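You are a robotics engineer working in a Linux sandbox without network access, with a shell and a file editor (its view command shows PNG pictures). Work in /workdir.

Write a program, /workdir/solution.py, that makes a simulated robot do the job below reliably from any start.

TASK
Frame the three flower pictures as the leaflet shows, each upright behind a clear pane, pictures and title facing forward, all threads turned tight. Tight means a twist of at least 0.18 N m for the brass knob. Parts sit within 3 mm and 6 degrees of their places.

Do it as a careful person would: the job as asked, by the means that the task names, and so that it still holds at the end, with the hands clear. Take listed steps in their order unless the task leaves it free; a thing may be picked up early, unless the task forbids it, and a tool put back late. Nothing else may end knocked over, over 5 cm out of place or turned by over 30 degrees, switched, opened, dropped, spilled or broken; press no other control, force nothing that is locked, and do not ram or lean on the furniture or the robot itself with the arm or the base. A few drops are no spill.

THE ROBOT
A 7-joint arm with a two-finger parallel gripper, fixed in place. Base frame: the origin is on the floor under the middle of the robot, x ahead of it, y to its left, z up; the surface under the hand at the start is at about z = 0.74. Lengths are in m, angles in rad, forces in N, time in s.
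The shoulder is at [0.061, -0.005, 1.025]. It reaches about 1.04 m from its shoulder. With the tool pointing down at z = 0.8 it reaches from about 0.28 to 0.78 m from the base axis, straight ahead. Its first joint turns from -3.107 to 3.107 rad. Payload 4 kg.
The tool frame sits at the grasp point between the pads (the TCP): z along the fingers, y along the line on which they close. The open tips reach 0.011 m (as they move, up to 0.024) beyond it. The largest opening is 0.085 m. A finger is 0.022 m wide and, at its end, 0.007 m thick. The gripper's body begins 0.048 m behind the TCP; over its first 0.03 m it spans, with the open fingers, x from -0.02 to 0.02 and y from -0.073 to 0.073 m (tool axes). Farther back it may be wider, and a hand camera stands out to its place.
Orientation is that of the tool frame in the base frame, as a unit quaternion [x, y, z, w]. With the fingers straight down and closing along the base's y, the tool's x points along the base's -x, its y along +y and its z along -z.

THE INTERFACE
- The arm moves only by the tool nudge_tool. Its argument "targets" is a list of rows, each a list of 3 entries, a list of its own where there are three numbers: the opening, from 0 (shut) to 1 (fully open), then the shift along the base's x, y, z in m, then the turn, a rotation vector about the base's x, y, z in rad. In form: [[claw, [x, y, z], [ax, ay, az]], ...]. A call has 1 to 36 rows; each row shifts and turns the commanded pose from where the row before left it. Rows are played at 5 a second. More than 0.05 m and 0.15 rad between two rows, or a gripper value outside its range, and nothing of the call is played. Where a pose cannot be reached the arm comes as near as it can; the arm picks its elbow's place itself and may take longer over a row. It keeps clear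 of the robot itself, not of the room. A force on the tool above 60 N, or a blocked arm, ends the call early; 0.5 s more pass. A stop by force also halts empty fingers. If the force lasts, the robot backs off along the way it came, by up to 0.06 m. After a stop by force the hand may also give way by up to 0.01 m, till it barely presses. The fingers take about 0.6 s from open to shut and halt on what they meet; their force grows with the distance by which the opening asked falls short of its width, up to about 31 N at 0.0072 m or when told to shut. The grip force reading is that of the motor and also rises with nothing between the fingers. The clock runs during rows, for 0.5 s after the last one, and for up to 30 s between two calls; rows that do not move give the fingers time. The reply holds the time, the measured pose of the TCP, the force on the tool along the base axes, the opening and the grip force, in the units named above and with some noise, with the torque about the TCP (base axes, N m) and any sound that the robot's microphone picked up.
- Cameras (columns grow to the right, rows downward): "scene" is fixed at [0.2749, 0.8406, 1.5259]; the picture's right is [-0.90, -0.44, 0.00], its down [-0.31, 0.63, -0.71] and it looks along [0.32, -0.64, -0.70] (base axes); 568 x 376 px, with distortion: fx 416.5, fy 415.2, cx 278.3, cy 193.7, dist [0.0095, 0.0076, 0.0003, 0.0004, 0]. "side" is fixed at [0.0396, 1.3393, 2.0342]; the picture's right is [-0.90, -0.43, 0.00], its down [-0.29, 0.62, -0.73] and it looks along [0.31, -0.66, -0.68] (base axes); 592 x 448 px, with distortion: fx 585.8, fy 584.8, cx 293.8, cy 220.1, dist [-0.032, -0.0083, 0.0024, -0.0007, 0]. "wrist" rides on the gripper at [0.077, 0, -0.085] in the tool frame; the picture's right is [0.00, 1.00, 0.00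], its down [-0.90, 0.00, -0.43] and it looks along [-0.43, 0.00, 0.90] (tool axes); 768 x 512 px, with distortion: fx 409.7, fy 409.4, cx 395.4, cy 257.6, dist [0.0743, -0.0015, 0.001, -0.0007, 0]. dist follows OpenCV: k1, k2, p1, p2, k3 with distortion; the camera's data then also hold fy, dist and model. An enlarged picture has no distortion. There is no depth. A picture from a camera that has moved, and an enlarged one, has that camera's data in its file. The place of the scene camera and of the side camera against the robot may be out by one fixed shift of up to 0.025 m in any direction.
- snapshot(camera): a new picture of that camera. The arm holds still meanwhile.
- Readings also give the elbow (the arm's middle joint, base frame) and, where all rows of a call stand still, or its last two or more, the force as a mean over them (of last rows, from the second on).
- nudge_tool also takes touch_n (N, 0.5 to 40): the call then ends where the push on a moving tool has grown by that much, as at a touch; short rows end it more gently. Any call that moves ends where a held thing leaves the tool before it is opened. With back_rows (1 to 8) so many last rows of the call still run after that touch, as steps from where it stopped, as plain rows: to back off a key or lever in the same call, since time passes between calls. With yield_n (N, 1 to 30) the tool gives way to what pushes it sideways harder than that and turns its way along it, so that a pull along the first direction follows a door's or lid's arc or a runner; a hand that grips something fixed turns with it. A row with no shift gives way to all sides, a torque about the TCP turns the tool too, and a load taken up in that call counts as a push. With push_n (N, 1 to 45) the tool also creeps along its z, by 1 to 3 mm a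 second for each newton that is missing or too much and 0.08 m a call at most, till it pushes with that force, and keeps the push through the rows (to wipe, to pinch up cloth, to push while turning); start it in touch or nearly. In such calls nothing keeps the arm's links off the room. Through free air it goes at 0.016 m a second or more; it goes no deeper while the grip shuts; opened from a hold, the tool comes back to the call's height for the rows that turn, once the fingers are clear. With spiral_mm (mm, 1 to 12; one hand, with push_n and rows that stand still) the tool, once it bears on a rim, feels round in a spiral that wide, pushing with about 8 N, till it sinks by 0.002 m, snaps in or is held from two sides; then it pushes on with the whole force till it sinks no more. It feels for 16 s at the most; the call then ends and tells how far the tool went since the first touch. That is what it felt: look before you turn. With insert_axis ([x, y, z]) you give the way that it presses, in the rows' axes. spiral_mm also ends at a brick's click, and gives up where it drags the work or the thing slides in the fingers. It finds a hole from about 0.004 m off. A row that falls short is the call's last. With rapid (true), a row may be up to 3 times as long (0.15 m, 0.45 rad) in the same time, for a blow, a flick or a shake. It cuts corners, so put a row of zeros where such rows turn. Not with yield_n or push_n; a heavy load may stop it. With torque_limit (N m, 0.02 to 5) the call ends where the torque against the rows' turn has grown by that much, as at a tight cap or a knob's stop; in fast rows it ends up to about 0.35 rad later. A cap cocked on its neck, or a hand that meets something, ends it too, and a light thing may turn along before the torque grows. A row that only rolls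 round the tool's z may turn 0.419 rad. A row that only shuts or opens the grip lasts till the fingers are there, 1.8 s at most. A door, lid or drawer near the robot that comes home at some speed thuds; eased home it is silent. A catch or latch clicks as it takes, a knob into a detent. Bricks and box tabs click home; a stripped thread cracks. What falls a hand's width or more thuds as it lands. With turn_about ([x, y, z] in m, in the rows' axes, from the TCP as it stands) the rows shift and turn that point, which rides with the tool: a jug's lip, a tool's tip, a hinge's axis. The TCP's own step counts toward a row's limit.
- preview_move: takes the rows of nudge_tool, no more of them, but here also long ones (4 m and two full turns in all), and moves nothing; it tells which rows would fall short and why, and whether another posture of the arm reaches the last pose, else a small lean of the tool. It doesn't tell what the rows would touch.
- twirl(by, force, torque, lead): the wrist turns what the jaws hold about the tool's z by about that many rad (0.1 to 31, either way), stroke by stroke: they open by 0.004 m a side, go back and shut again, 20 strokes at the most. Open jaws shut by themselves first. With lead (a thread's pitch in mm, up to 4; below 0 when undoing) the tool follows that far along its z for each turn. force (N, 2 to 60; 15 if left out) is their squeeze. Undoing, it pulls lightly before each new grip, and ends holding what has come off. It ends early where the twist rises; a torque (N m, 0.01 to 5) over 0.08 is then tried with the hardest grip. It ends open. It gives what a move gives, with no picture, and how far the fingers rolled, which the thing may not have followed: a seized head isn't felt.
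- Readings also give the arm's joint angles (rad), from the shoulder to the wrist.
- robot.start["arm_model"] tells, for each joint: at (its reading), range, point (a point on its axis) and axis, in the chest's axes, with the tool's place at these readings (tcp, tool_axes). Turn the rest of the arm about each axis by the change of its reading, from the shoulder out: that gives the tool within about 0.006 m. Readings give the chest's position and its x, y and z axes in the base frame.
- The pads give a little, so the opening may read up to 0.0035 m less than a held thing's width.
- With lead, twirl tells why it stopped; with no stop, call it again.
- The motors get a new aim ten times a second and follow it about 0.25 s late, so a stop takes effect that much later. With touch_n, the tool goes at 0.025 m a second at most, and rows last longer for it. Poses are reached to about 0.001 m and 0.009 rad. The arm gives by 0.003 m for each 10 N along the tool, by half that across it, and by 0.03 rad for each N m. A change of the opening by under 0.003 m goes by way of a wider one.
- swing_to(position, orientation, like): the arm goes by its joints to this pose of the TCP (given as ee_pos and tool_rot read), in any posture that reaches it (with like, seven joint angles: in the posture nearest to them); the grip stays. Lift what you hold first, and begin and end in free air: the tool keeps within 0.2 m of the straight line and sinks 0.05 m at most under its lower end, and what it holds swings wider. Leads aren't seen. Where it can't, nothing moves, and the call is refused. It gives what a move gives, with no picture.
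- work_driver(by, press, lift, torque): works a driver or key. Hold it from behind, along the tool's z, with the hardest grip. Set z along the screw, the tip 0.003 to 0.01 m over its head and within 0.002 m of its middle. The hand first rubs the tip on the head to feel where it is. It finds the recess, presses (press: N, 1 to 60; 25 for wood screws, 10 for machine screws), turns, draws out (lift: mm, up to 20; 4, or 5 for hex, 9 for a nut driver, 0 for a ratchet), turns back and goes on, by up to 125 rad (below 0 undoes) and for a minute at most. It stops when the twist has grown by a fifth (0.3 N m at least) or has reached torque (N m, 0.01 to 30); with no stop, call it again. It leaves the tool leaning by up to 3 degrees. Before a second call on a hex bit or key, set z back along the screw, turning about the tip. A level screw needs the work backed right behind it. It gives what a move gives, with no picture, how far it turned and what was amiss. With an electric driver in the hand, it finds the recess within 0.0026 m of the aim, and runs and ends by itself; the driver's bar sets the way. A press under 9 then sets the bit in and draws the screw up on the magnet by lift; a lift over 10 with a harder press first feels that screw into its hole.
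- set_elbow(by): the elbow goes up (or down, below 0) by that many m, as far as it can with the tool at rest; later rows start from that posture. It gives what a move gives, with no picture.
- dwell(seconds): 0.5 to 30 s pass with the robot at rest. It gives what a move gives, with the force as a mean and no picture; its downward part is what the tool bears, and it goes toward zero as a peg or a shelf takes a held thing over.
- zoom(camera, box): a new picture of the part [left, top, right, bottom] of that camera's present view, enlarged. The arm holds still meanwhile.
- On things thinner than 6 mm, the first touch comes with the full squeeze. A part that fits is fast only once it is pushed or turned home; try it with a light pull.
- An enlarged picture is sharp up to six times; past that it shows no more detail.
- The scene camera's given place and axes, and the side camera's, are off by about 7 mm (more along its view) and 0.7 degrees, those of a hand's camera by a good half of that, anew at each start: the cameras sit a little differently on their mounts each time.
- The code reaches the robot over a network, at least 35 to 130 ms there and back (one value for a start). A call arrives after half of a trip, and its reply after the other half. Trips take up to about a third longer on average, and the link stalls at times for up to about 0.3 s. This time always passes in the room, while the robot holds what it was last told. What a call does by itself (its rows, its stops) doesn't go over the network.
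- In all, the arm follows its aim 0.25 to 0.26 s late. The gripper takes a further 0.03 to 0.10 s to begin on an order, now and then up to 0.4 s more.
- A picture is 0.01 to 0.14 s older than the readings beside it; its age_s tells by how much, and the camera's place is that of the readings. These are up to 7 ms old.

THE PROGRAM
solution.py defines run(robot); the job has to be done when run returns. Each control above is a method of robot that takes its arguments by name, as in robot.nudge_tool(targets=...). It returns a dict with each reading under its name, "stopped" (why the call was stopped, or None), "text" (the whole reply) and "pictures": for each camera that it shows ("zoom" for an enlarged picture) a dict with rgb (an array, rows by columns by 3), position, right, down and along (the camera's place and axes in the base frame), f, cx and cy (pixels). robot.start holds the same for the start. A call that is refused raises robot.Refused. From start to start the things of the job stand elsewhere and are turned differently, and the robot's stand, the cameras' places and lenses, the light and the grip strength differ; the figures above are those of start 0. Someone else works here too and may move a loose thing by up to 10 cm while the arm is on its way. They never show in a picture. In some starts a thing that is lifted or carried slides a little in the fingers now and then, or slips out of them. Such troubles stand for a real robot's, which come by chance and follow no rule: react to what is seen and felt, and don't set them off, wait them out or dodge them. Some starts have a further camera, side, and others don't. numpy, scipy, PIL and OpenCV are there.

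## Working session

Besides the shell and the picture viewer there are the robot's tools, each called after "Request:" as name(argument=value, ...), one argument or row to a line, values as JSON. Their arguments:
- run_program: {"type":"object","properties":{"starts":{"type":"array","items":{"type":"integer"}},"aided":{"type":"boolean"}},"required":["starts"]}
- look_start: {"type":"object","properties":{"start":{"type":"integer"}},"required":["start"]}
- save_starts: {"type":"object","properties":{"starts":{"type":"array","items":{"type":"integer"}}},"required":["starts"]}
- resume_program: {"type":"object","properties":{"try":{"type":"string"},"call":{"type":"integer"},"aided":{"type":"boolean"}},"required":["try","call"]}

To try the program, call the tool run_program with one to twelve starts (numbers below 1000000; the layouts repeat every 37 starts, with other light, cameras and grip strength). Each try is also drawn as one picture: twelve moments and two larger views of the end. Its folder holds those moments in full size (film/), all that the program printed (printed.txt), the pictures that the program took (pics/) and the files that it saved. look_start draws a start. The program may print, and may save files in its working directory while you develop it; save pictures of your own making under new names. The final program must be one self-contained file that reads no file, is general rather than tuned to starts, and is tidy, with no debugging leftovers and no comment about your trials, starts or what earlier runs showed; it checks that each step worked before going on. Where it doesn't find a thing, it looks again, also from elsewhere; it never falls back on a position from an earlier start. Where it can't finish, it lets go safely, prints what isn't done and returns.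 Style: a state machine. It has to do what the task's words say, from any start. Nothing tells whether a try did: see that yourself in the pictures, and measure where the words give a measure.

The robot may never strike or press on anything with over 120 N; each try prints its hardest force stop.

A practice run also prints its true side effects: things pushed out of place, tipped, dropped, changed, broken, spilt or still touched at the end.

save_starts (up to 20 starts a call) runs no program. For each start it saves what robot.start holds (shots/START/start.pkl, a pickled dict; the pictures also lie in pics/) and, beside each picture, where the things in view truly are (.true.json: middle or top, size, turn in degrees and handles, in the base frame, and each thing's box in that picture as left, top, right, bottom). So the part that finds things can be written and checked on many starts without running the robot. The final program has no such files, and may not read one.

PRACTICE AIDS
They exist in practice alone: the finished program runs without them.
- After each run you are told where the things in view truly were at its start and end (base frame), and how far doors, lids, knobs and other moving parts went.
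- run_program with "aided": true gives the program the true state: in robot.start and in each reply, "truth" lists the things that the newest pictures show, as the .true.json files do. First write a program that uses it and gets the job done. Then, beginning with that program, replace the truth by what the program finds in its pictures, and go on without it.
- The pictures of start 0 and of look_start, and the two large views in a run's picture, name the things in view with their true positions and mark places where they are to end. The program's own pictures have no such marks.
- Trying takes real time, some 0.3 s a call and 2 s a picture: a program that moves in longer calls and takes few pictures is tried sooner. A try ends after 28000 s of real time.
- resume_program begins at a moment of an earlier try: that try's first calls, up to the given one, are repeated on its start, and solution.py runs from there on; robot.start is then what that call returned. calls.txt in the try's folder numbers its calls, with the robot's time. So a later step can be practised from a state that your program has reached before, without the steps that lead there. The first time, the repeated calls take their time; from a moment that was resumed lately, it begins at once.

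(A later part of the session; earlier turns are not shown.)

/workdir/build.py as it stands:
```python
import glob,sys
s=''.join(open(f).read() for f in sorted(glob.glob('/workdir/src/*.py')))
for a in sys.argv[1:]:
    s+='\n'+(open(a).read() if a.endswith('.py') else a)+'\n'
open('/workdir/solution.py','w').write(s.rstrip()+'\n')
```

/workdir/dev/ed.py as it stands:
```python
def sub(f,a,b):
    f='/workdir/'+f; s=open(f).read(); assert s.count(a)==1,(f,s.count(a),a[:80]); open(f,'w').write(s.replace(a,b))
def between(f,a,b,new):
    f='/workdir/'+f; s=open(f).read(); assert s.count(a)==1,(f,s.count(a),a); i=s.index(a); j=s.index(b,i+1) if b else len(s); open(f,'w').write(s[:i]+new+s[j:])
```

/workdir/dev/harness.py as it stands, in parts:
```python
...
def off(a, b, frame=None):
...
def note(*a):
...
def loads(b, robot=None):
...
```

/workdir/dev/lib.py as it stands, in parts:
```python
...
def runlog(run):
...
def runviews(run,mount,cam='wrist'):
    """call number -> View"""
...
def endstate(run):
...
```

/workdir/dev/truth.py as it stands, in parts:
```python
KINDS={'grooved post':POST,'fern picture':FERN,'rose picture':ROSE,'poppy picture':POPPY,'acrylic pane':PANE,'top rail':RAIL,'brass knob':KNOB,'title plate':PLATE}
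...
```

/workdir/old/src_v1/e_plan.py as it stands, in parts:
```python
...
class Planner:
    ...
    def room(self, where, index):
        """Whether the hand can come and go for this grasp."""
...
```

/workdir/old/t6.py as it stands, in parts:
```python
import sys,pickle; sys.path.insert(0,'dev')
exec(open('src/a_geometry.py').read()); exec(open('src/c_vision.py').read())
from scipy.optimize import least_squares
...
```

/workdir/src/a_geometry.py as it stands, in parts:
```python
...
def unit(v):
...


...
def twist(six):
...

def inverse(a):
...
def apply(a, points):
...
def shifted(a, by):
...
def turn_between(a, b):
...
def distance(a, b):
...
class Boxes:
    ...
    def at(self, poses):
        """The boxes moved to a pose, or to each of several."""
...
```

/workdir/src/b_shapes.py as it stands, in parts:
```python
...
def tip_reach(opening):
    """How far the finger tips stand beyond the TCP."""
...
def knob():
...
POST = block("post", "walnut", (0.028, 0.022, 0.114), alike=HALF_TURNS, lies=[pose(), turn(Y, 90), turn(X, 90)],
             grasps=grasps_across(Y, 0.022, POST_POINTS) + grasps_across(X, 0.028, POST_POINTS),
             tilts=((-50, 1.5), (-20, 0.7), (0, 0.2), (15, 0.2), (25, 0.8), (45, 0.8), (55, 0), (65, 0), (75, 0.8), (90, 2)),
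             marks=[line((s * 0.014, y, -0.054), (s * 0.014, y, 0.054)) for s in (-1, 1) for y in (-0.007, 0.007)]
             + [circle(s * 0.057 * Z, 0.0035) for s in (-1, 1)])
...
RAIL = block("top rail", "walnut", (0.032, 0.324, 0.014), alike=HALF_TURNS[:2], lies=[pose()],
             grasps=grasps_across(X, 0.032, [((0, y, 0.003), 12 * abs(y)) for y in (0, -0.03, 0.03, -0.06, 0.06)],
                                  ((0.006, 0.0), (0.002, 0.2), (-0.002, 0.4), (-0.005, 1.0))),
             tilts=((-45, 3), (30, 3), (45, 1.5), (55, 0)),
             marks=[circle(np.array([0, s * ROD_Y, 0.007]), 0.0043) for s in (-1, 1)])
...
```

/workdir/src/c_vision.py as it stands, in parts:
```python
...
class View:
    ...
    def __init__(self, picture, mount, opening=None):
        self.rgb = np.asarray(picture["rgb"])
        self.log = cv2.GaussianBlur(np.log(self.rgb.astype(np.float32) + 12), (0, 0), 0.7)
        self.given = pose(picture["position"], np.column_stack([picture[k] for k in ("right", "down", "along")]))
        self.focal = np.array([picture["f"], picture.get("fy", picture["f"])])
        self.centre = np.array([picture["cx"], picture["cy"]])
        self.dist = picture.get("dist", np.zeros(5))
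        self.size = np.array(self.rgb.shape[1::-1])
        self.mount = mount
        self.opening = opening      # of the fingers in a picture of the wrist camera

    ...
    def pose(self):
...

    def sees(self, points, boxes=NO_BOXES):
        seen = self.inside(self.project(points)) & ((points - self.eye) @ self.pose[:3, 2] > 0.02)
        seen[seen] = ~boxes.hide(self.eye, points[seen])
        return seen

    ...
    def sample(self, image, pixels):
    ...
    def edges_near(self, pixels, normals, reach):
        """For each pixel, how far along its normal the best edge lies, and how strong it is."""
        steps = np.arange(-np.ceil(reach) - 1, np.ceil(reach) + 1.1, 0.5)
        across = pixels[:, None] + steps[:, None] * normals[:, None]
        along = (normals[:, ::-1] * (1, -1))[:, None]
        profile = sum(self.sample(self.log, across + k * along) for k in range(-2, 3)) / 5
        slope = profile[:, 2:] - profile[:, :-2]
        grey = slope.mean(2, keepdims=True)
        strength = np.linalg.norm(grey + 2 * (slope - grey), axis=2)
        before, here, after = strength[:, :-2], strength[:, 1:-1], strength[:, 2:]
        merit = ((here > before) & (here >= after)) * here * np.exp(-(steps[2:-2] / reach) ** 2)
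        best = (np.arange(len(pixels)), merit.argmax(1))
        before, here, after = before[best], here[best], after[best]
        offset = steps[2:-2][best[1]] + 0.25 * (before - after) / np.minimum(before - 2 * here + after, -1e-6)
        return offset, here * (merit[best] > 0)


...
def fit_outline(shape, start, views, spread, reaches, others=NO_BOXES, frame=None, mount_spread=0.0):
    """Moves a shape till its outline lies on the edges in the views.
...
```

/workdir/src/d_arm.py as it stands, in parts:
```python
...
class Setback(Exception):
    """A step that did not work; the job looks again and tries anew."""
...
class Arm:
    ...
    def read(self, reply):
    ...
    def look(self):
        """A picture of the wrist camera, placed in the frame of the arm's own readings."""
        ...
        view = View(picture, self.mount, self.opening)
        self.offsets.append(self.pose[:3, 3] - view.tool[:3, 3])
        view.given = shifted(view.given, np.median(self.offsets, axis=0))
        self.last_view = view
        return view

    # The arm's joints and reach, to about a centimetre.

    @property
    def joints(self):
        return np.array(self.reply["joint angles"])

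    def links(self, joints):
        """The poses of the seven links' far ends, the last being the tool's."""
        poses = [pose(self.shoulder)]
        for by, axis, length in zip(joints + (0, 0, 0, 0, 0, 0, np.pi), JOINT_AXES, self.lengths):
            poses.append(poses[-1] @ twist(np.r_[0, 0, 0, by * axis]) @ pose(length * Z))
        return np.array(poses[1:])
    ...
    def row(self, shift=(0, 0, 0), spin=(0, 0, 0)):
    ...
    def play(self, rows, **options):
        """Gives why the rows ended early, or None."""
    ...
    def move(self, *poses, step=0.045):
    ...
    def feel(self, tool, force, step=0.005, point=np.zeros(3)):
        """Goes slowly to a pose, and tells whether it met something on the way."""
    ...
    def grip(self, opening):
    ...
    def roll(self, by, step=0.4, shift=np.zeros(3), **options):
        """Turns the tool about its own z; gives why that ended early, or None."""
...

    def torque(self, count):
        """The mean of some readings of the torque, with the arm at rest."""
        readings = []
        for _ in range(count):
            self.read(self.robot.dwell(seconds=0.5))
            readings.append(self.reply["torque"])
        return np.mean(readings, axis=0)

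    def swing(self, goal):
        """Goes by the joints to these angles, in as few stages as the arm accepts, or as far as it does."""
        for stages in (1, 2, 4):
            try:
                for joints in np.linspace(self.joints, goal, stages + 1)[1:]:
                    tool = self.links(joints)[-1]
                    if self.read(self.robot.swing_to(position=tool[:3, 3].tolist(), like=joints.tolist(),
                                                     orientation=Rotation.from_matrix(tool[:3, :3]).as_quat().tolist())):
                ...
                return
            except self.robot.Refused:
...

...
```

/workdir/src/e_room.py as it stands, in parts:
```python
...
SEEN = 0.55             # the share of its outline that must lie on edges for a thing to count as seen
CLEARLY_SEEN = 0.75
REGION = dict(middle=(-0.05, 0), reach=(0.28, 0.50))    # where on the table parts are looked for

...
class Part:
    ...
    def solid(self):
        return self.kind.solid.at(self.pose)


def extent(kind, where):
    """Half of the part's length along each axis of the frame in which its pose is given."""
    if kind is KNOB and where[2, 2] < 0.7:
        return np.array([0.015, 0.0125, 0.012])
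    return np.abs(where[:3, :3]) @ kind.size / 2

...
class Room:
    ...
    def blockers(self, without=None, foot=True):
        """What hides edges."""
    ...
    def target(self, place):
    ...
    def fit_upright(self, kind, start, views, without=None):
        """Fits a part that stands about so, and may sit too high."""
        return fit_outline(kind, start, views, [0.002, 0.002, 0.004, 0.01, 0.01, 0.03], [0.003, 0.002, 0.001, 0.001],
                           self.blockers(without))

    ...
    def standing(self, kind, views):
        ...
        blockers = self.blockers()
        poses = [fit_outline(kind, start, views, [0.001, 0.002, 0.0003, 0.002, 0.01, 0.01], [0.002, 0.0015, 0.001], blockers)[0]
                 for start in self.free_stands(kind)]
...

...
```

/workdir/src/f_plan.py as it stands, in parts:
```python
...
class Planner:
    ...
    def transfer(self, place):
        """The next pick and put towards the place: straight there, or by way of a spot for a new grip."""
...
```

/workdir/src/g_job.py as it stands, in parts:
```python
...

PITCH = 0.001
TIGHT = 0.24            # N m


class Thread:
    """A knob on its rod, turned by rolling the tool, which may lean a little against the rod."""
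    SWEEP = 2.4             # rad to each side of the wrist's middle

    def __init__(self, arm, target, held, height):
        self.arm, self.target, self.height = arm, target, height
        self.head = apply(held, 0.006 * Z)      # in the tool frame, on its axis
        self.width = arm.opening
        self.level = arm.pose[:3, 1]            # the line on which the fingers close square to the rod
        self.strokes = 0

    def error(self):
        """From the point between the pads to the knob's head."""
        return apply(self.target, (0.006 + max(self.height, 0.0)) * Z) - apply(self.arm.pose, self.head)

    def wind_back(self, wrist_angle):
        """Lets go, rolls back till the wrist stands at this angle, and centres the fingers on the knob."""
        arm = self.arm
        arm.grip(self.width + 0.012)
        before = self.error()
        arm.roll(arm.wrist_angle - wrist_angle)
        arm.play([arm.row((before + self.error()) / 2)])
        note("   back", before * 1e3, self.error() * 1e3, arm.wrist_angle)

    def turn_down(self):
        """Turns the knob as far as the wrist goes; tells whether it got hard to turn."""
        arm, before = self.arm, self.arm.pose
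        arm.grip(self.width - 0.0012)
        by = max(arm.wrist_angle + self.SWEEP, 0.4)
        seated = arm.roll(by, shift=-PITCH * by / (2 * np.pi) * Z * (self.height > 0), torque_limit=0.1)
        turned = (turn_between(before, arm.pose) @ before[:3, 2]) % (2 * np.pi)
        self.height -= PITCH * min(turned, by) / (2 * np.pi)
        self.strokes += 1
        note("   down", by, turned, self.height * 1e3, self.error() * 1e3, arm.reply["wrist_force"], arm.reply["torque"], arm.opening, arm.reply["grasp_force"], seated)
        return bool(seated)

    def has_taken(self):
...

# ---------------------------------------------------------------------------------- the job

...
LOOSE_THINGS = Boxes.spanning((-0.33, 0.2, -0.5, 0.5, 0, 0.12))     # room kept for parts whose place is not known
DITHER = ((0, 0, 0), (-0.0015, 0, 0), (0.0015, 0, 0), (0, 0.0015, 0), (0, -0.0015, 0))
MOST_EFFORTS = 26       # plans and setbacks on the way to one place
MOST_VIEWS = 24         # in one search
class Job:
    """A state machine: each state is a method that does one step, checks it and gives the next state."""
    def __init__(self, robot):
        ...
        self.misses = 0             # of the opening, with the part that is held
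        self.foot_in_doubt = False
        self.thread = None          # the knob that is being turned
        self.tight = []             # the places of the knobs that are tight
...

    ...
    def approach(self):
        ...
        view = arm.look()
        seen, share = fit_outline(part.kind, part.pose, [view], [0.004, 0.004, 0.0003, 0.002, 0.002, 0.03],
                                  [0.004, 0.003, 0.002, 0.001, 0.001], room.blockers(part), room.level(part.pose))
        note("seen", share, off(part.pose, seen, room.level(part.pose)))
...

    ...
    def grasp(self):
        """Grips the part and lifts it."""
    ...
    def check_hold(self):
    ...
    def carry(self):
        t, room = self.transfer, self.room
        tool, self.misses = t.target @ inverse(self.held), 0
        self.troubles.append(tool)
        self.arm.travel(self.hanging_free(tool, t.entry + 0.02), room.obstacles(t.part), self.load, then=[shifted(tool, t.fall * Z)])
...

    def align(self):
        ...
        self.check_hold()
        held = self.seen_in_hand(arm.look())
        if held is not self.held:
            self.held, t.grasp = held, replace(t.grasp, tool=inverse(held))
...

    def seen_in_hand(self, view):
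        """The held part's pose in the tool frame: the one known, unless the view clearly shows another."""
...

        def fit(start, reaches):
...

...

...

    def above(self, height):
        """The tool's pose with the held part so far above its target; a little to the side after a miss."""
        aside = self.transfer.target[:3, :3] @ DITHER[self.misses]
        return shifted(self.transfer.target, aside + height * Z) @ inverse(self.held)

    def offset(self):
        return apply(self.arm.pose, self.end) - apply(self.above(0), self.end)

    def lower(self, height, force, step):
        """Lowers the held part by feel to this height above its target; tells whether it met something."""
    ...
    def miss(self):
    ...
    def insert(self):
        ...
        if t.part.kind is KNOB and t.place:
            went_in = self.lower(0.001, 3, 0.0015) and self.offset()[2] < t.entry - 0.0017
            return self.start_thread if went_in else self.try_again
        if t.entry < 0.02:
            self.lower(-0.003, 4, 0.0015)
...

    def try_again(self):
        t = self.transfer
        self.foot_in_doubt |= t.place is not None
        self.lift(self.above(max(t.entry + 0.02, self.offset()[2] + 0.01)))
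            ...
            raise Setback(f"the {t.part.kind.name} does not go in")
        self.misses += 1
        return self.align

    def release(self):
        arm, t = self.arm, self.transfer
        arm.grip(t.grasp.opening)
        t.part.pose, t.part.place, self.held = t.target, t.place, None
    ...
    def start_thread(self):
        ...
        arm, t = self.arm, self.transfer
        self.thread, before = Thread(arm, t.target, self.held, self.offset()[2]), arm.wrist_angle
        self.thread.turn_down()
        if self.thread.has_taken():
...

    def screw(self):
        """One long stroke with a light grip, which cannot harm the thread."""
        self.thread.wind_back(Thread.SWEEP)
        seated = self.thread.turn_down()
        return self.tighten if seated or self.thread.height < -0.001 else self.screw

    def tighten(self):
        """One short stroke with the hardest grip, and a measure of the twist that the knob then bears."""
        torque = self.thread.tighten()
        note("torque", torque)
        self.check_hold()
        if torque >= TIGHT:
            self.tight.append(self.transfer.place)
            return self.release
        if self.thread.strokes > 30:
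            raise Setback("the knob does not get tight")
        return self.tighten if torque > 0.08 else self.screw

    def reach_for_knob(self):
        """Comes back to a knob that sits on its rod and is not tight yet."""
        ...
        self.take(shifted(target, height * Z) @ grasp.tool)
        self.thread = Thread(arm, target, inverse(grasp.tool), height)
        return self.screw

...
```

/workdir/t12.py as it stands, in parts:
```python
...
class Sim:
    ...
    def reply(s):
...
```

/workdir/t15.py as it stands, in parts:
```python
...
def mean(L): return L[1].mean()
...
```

View /workdir/pics/m.png

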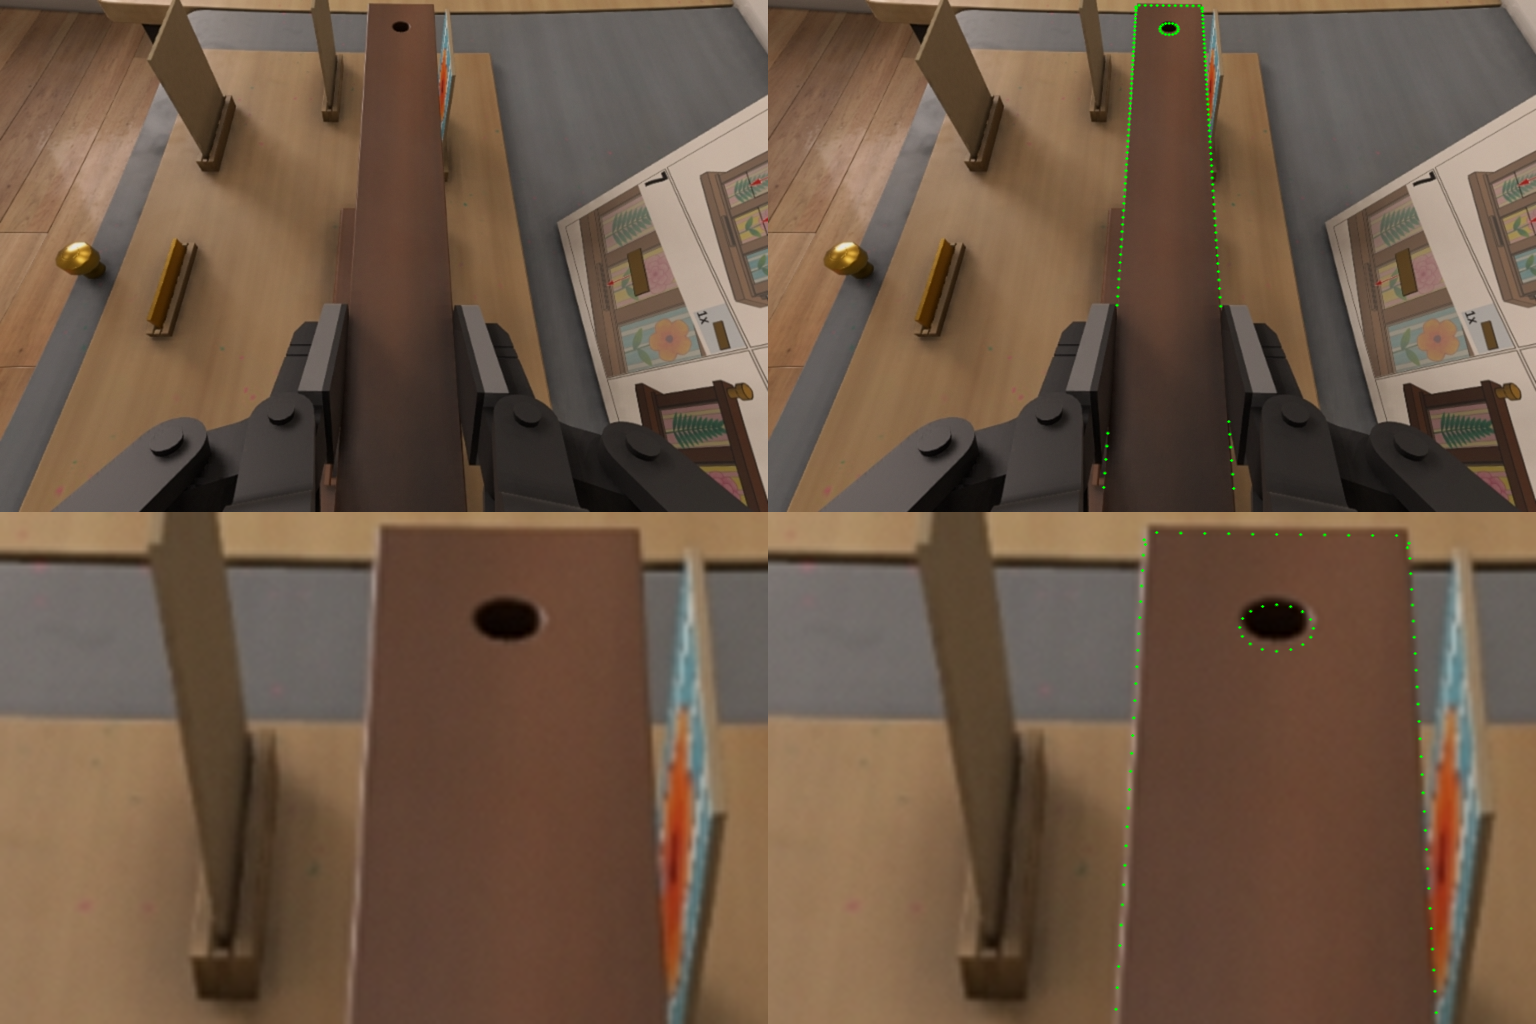

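```bash
cd /workdir; python - <<'E'
exec(open('/workdir/dev/ed.py').read())
f='src/c_vision.py'
sub(f,'''        self.given = pose(picture["position"]''','''        self.layers = [self.log]    # an edge counts where it shows in each of them
        self.given = pose(picture["position"]''')
sub(f,'''    def sees(self, points''','''    def joined(self, other):
        """The view with only those edges that the other has at the same pixels, as of a thing that rides with the camera."""
        view = copy.copy(self)
        view.layers = self.layers + other.layers
        return view

    def sees(self, points''')
sub(f,'''        profile = sum(self.sample(self.log, across + k * along) for k in range(-2, 3)) / 5
        slope = profile[:, 2:] - profile[:, :-2]
        grey = slope.mean(2, keepdims=True)
        strength = np.linalg.norm(grey + 2 * (slope - grey), axis=2)
''','''        profile = np.array([sum(self.sample(layer, across + k * along) for k in range(-2, 3)) / 5 for layer in self.layers])
        slope = profile[:, :, 2:] - profile[:, :, :-2]
        grey = slope.mean(3, keepdims=True)
        strength = np.linalg.norm(grey + 2 * (slope - grey), axis=3).min(0)
''')
f='src/e_room.py'
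sub(f,'''[0.002, 0.002, 0.004, 0.01, 0.01, 0.03], [0.003''','''[0.001, 0.001, 0.004, 0.01, 0.01, 0.03], [0.003''')
sub(f,'''[0.001, 0.002, 0.0003, 0.002, 0.01, 0.01], [0.002''','''IN_STAND, [0.002''')
sub(f,'''REGION = dict(''','''IN_STAND = [0.001, 0.002, 0.0003, 0.002, 0.005, 0.005]      # by how much a sheet may be off, in the board's axes
ON_TABLE = [0.004, 0.004, 0.0003, 0.002, 0.002, 0.03]
REGION = dict(''')
sub(f,'''        return self.kind.solid.at(self.pose)


def extent''','''        return self.kind.solid.at(self.pose)

    @property
    def in_stand(self):
        return bool(self.kind.stands) and abs(self.pose[2, 2]) > 0.98


def extent''')
f='src/g_job.py'
between(f,'''PITCH = 0.001''','''# ---------------------------------------------------------------------------------- the job''','''PITCH = 0.001
THREAD_START = 0.0063   # how far above its seat a knob is when the thread takes it
FIRM, TIGHT = 0.30, 0.23    # N m: the twist aimed at, and the least that will do


class Thread:
    """A knob on its rod, turned by rolling the tool, which may lean a little against the rod."""
    SWEEP = 2.4                             # rad to each side of the wrist's middle
    HEAD = (tip_reach(0.025) - 0.007) * Z   # where the knob's head belongs in the tool frame

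    def __init__(self, arm, target, height):
        self.arm, self.target, self.height = arm, target, height
        self.width = arm.opening
        self.light_grip = self.width - 0.052 / max(arm.reply["grasp_force"], 20)
        self.level = arm.pose[:3, 1]        # the line on which the fingers close square to the rod

    def error(self):
        """From the point between the pads to the knob's head."""
        return apply(self.target, (0.006 + max(self.height, 0.0)) * Z) - apply(self.arm.pose, self.HEAD)

    def wind_back(self, wrist_angle):
        """Lets go, rolls back till the wrist stands at this angle, and centres the fingers on the knob."""
        arm = self.arm
        arm.grip(self.width + 0.012)
        before = self.error()
        arm.roll(arm.wrist_angle - wrist_angle)
        arm.play([arm.row((before + self.error()) / 2)])
        note("   back", before * 1e3, self.error() * 1e3, arm.wrist_angle)

    def turn_down(self):
        """Turns the knob with a light grip, as far as the wrist goes; tells whether that ended early."""
        arm, before = self.arm, self.arm.pose
        arm.grip(self.light_grip)
        by = max(arm.wrist_angle + self.SWEEP, 0.4)
        stopped = arm.roll(by, shift=-PITCH * by / (2 * np.pi) * Z * (self.height > 0), torque_limit=0.12)
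        turned = (turn_between(before, arm.pose) @ before[:3, 2] + 0.5) % (2 * np.pi) - 0.5
        self.height -= PITCH * turned / (2 * np.pi)
        note("   down", by, turned, self.height * 1e3, self.error() * 1e3, arm.reply["wrist_force"], arm.reply["torque"], arm.opening, arm.reply["grasp_force"], stopped)
        return bool(stopped)

    def has_taken(self):
        """Tries with a light pull whether the thread holds the knob."""
        arm, before = self.arm, self.arm.pose
        taken = arm.feel(shifted(before, 0.008 * Z), 3, 0.0015) and distance(before, arm.pose) < 0.004
        note("pull", taken, off(before, arm.pose, pose(before[:3, 3])), arm.reply["wrist_force"])
        return taken

    def tighten(self):
        """Turns the knob about its rod with the hardest grip, in small steps; gives the twist in the last of them."""
        arm = self.arm
        closing = arm.pose[:3, 1]
        past = np.arctan2(np.cross(self.level, closing) @ arm.pose[:3, 2], self.level @ closing)
        options = arm.wrist_angle + (past + np.pi / 2) % np.pi - np.pi / 2 + np.array([-np.pi, 0, np.pi])
        self.wind_back(options[np.abs(options - 0.2).argmin()])
        arm.grip(0.0)
        twists = []
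        for step in range(16):
            lever = arm.pose[:3, :3] @ self.HEAD
            arm.play([arm.row(spin=-0.04 * Z)], turn_about=lever.tolist())
            twists.append(arm.reply["torque"][2] - np.cross(lever, arm.reply["wrist_force"])[2])
            twist_now = np.mean(twists[-3:])
            if step >= 2 and twist_now > FIRM or step >= 5 and twist_now < 0.06:
                break
        note("   firm", np.array(twists), self.error() * 1e3, arm.reply["wrist_force"], arm.reply["torque"], arm.opening)
        return twist_now


''')
sub(f,'''DITHER = ((0, 0, 0), (-0.0015, 0, 0), (0.0015, 0, 0), (0, 0.0015, 0), (0, -0.0015, 0))
MOST_EFFORTS = 26 ''','''DITHER = ((0, 0), (-0.0015, 0), (0.0015, 0), (0, 0.0015), (0, -0.0015))    # along the pads and across them
MOST_EFFORTS = 30 ''')
sub(f,'''        self.foot_in_doubt = False
        self.thread''','''        self.aside = np.zeros(3)    # by which the aim is moved after a miss
        self.foot_in_doubt = False
        self.thread''')
sub(f,'''        seen, share = fit_outline(part.kind, part.pose, [view], [0.004, 0.004, 0.0003, 0.002, 0.002, 0.03],
''','''        seen, share = fit_outline(part.kind, part.pose, [view], IN_STAND if part.in_stand else ON_TABLE,
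''')
sub(f,'''        tool, self.misses = t.target @ inverse(self.held), 0
''','''        tool, self.misses, self.aside = t.target @ inverse(self.held), 0, np.zeros(3)
''')
sub(f,'''        held = self.seen_in_hand(arm.look())
''','''        held = self.seen_in_hand()
''')
between(f,'''    def seen_in_hand(self, view):''','''    @property
    def end''','''    def seen_in_hand(self):
        """The held part's pose in the tool frame: the one known, unless the wrist camera clearly shows another."""
        arm, view = self.arm, self.arm.look()
        held, share = self.fit_held(view)
        if share > CLEARLY_SEEN and not self.misses and not self.differs(held):
            return self.held
        arm.move(shifted(arm.pose, self.room.foot[:3, :3] @ (-0.008, 0.008, 0.008)))
        view = arm.look().joined(view)
        held, share = self.fit_held(view)
        if share < CLEARLY_SEEN or self.misses:
            sideways = (-0.006, 0, 0.006) if self.transfer.part.kind is POST else (0,)
            slides = itertools.product(sideways, [0], (0.006, 0, -0.006, -0.012), [0], np.linspace(-0.24, 0.24, 7), [0])
            other, better = max((self.fit_held(view, slide) for slide in slides), key=lambda fit: fit[1])
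            note("held?", better, off(self.held, other, self.held @ pose(self.transfer.part.kind.lower_end)))
            if better > share + (0.1 if self.misses else 0.2):
                held, share = other, better
        return held if share > SEEN and self.differs(held) else self.held

    def fit_held(self, view, slide=None):
        """Fits the held part, which may have given way to its weight: it sinks between the pads or pivots on them."""
        kind, up = self.transfer.part.kind, unit(self.held[:3, 2] * (1, 0, 1))
        pads = pose(0.015 * Z, np.column_stack([np.cross(Y, up), Y, up]))
        start = pads @ twist(np.zeros(6) if slide is None else slide) @ inverse(pads) @ self.held
        spread = [0.003 if kind is POST else 0.0006, 0.0004, 0.003, 0.004, 0.02 if kind.stands else 0.04, 0.005]
        seen, share = fit_outline(kind, view.tool @ start, [view], spread, [0.004, 0.003, 0.002, 0.001, 0.001],
                                  self.room.blockers(self.transfer.part), view.tool @ pads)
        note("held", len(view.layers), share, "end", off(view.tool @ self.held, seen, view.tool @ self.held @ pose(kind.lower_end)), self.arm.opening) if slide is None else 0
        return inverse(view.tool) @ seen, share

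    def differs(self, held):
        """Whether the held part's pose in the tool frame differs enough from the known one to matter."""
        change = inverse(self.held) @ held
        shift = apply(change, self.transfer.part.kind.lower_end) - self.transfer.part.kind.lower_end
        return np.linalg.norm(shift * (1, 1, 0.5)) > (0.001 if self.misses else 0.002) or np.hypot(*change[:2, 2]) > 0.035

''')
between(f,'''    def above(self, height):''','''    def offset(''','''    def above(self, height):
        """The tool's pose with the held part so far above its target."""
        return shifted(self.transfer.target, self.aside + height * Z) @ inverse(self.held)

''')
sub(f,'''            went_in = self.lower(0.001, 3, 0.0015) and self.offset()[2] < t.entry - 0.0017
            return self.start_thread if went_in else self.try_again
''','''            met = self.lower(0.0, 3, 0.0015)
            return self.start_thread if met and (self.misses or self.offset()[2] < t.entry - 0.0017) else self.try_again
        if t.part.kind is RAIL and t.place:
            return self.work_in
''')
sub(f,'''    def try_again(self):
        t = self.transfer
''','''    def work_in(self):
        """Lowers the rail. Where it bears on the tips or the shoulders of the rods, the hand feels round till it sinks."""
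        arm, height = self.arm, np.inf
        self.lower(-0.003, 5, 0.002)
        while 0.005 < self.offset()[2] < height - 0.002:
            height = self.offset()[2]
            arm.play([arm.row()] * 2, push_n=6, spiral_mm=3.5 if height > 0.019 else 2, insert_axis=[0, 0, -1])
            note("spiral", *self.miss(), arm.reply["stopped"])
            if self.offset()[2] < height - 0.002:
                self.aside = self.aside + self.offset() * (1, 1, 0)
            self.lower(-0.003, 5, 0.002)
        return self.release if self.offset()[2] < 0.019 else self.try_again

    def try_again(self):
        """Lifts the part off the rim that it met, and aims a little to the side."""
        t = self.transfer
''')
sub(f,'''        self.misses += 1
        return self.align
''','''        self.misses += 1
        along, across = np.array(DITHER[self.misses]) * (3 if t.part.kind is RAIL else 1)
        closing = self.arm.pose[:3, 1]
        self.aside = along * np.cross(Z, closing) + across * closing
        return self.align
''')
sub(f,'''        self.thread, before = Thread(arm, t.target, self.held, self.offset()[2]), arm.wrist_angle
''','''        self.thread, before = Thread(arm, t.target, THREAD_START), arm.wrist_angle
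''')
between(f,'''    def screw(self):''','''    def reach_for_knob''','''    def screw(self):
        """One long stroke with a light grip, which cannot harm the thread."""
        self.thread.wind_back(Thread.SWEEP)
        stopped = self.thread.turn_down()
        return self.tighten if stopped or self.thread.height < -0.0004 else self.screw

    def tighten(self):
        """One short stroke with the hardest grip, in which the twist is measured."""
        twist_reached = self.thread.tighten()
        self.check_hold()
        if twist_reached >= TIGHT:
            self.tight.append(self.transfer.place)
            return self.release
        self.efforts += 1
        if self.efforts > MOST_EFFORTS:
            raise Setback("the knob does not get tight")
        return self.tighten if twist_reached > 0.08 else self.screw

''')
sub(f,'''Thread(arm, target, inverse(grasp.tool), height)''','''Thread(arm, target, height)''')
f='src/d_arm.py'
between(f,'''    def torque(self, count):''','''    def swing(''','')
E
grep -n "def insert" -A24 src/g_job.py; cat > t26.py <<'E'
exec(open('/workdir/dev/lib.py').read())
NAME={v:k for k,v in KINDS.items()}
QUIET=1
class FakeArm: pass
for run in sys.argv[1:]:
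    S=endstate(run); V=runviews(run,S['arm'].mount); D=runlog(run)['saved']; out=[]
    for n,(name,b) in D.items():
        if name=='align' and n+1 in V:
            j=Job.__new__(Job); j.__dict__=loads(b); v=V[n+1]; k=j.transfer.part.kind
            if j.misses: continue
            h,sh=j.fit_held(v); e=off(j.held,h,j.held@pose(k.lower_end))
            if sh<CLEARLY_SEEN or j.differs(h): out.append(f'  {n+1} {k.name[:5]} {j.transfer.grasp.tilt} {sh:.2f} {e} {"DIFF" if j.differs(h) else ""}')
            else: out.append('')
    print(run,len(out)); print('\n'.join(filter(None,out)))
E
python t26.py 014_start1 014_start5 015_start1 015_start2 015_start5 015_start7 015_start19 018_start2
```

```text
392:    def insert(self):
393-        """Lowers the part; the height at which it meets something tells whether it went in."""
394-        t = self.transfer
395-        if t.part.kind is KNOB and t.place:
396-            met = self.lower(0.0, 3, 0.0015)
397-            return self.start_thread if met and (self.misses or self.offset()[2] < t.entry - 0.0017) else self.try_again
398-        if t.part.kind is RAIL and t.place:
399-            return self.work_in
400-        if t.entry < 0.02:
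401-            self.lower(-0.003, 4, 0.0015)
402-            return self.release if self.offset()[2] < (t.entry / 2 or 0.009) else self.try_again
403-        if self.lower(t.entry - 0.008, 5, 0.002):
404-            return self.try_again
405-        if self.lower(t.fall or 0.007, 10, 0.005):
406-            return self.release if self.offset()[2] < max(t.entry / 2, 0.016) else self.try_again
407-        if not t.fall:
408-            self.lower(-0.003, 5, 0.0015)
409-        return self.release
410-
411-    def work_in(self):
412-        """Lowers the rail. Where it bears on the tips or the shoulders of the rods, the hand feels round till it sinks."""
413-        arm, height = self.arm, np.inf
414-        self.lower(-0.003, 5, 0.002)
415-        while 0.005 < self.offset()[2] < height - 0.002:
416-            height = self.offset()[2]
014_start1 7
  45 post 75 0.68 [-0.1 -0.2 -0.8 | -2 -2 0] 
  69 post 75 0.63 [-2.4 0.0 -0.6 | 3 23 -0] DIFF
  115 post 90 0.68 [0.6 0.1 -0.5 | 0 -4 -0] 
  176 post 55 0.80 [0.1 7.3 -0.6 | 70 -0 -0] DIFF
014_start5 14
  68 post 65 0.74 [-0.9 0.3 -0.2 | 2 1 -0] 
  177 poppy 60 0.58 [0.2 0.0 0.0 | 0 1 -2] 
  300 top r 55 0.73 [-0.1 0.3 -0.9 | 14 0 2] 
015_start1 18
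  52 post 75 0.61 [-0.3 -0.2 -0.9 | -2 -0 0] 
  258 pane 15 0.59 [1.9 0.0 -1.6 | -0 -22 0] DIFF
  387 top r 55 0.71 [0.1 0.1 -1.1 | 7 -0 -6] 
015_start2 15

015_start5 15
  169 poppy 60 0.75 [-0.3 -0.3 -1.6 | -1 6 -2] 
015_start7 3

015_start19 10
  73 post 75 0.72 [-0.6 0.2 -0.4 | 2 -2 -0] 
  96 post 80 0.65 [-0.2 -0.0 -0.8 | -0 -5 0] 
  234 pane 25 0.56 [-0.9 -0.7 1.2 | -3 6 4] 
018_start2 7
  129 top r 55 0.41 [0.1 0.0 0.7 | 5 -0 -1] 
```

```bash
cd /workdir; python - <<'E'
exec(open('/workdir/dev/ed.py').read())
f='src/g_job.py'
sub(f,'''        return held if share > SEEN and self.differs(held) else self.held''','''        return held if share > (SEEN if self.misses else 0.7) and self.differs(held) else self.held''')
E
python build.py dev/truth.py dev/harness.py dev/run2.py LIMIT=2000; python -c "import solution"; python -m pyflakes solution.py 2>&1 | head
```

```text
python3.13: No module named pyflakes
```

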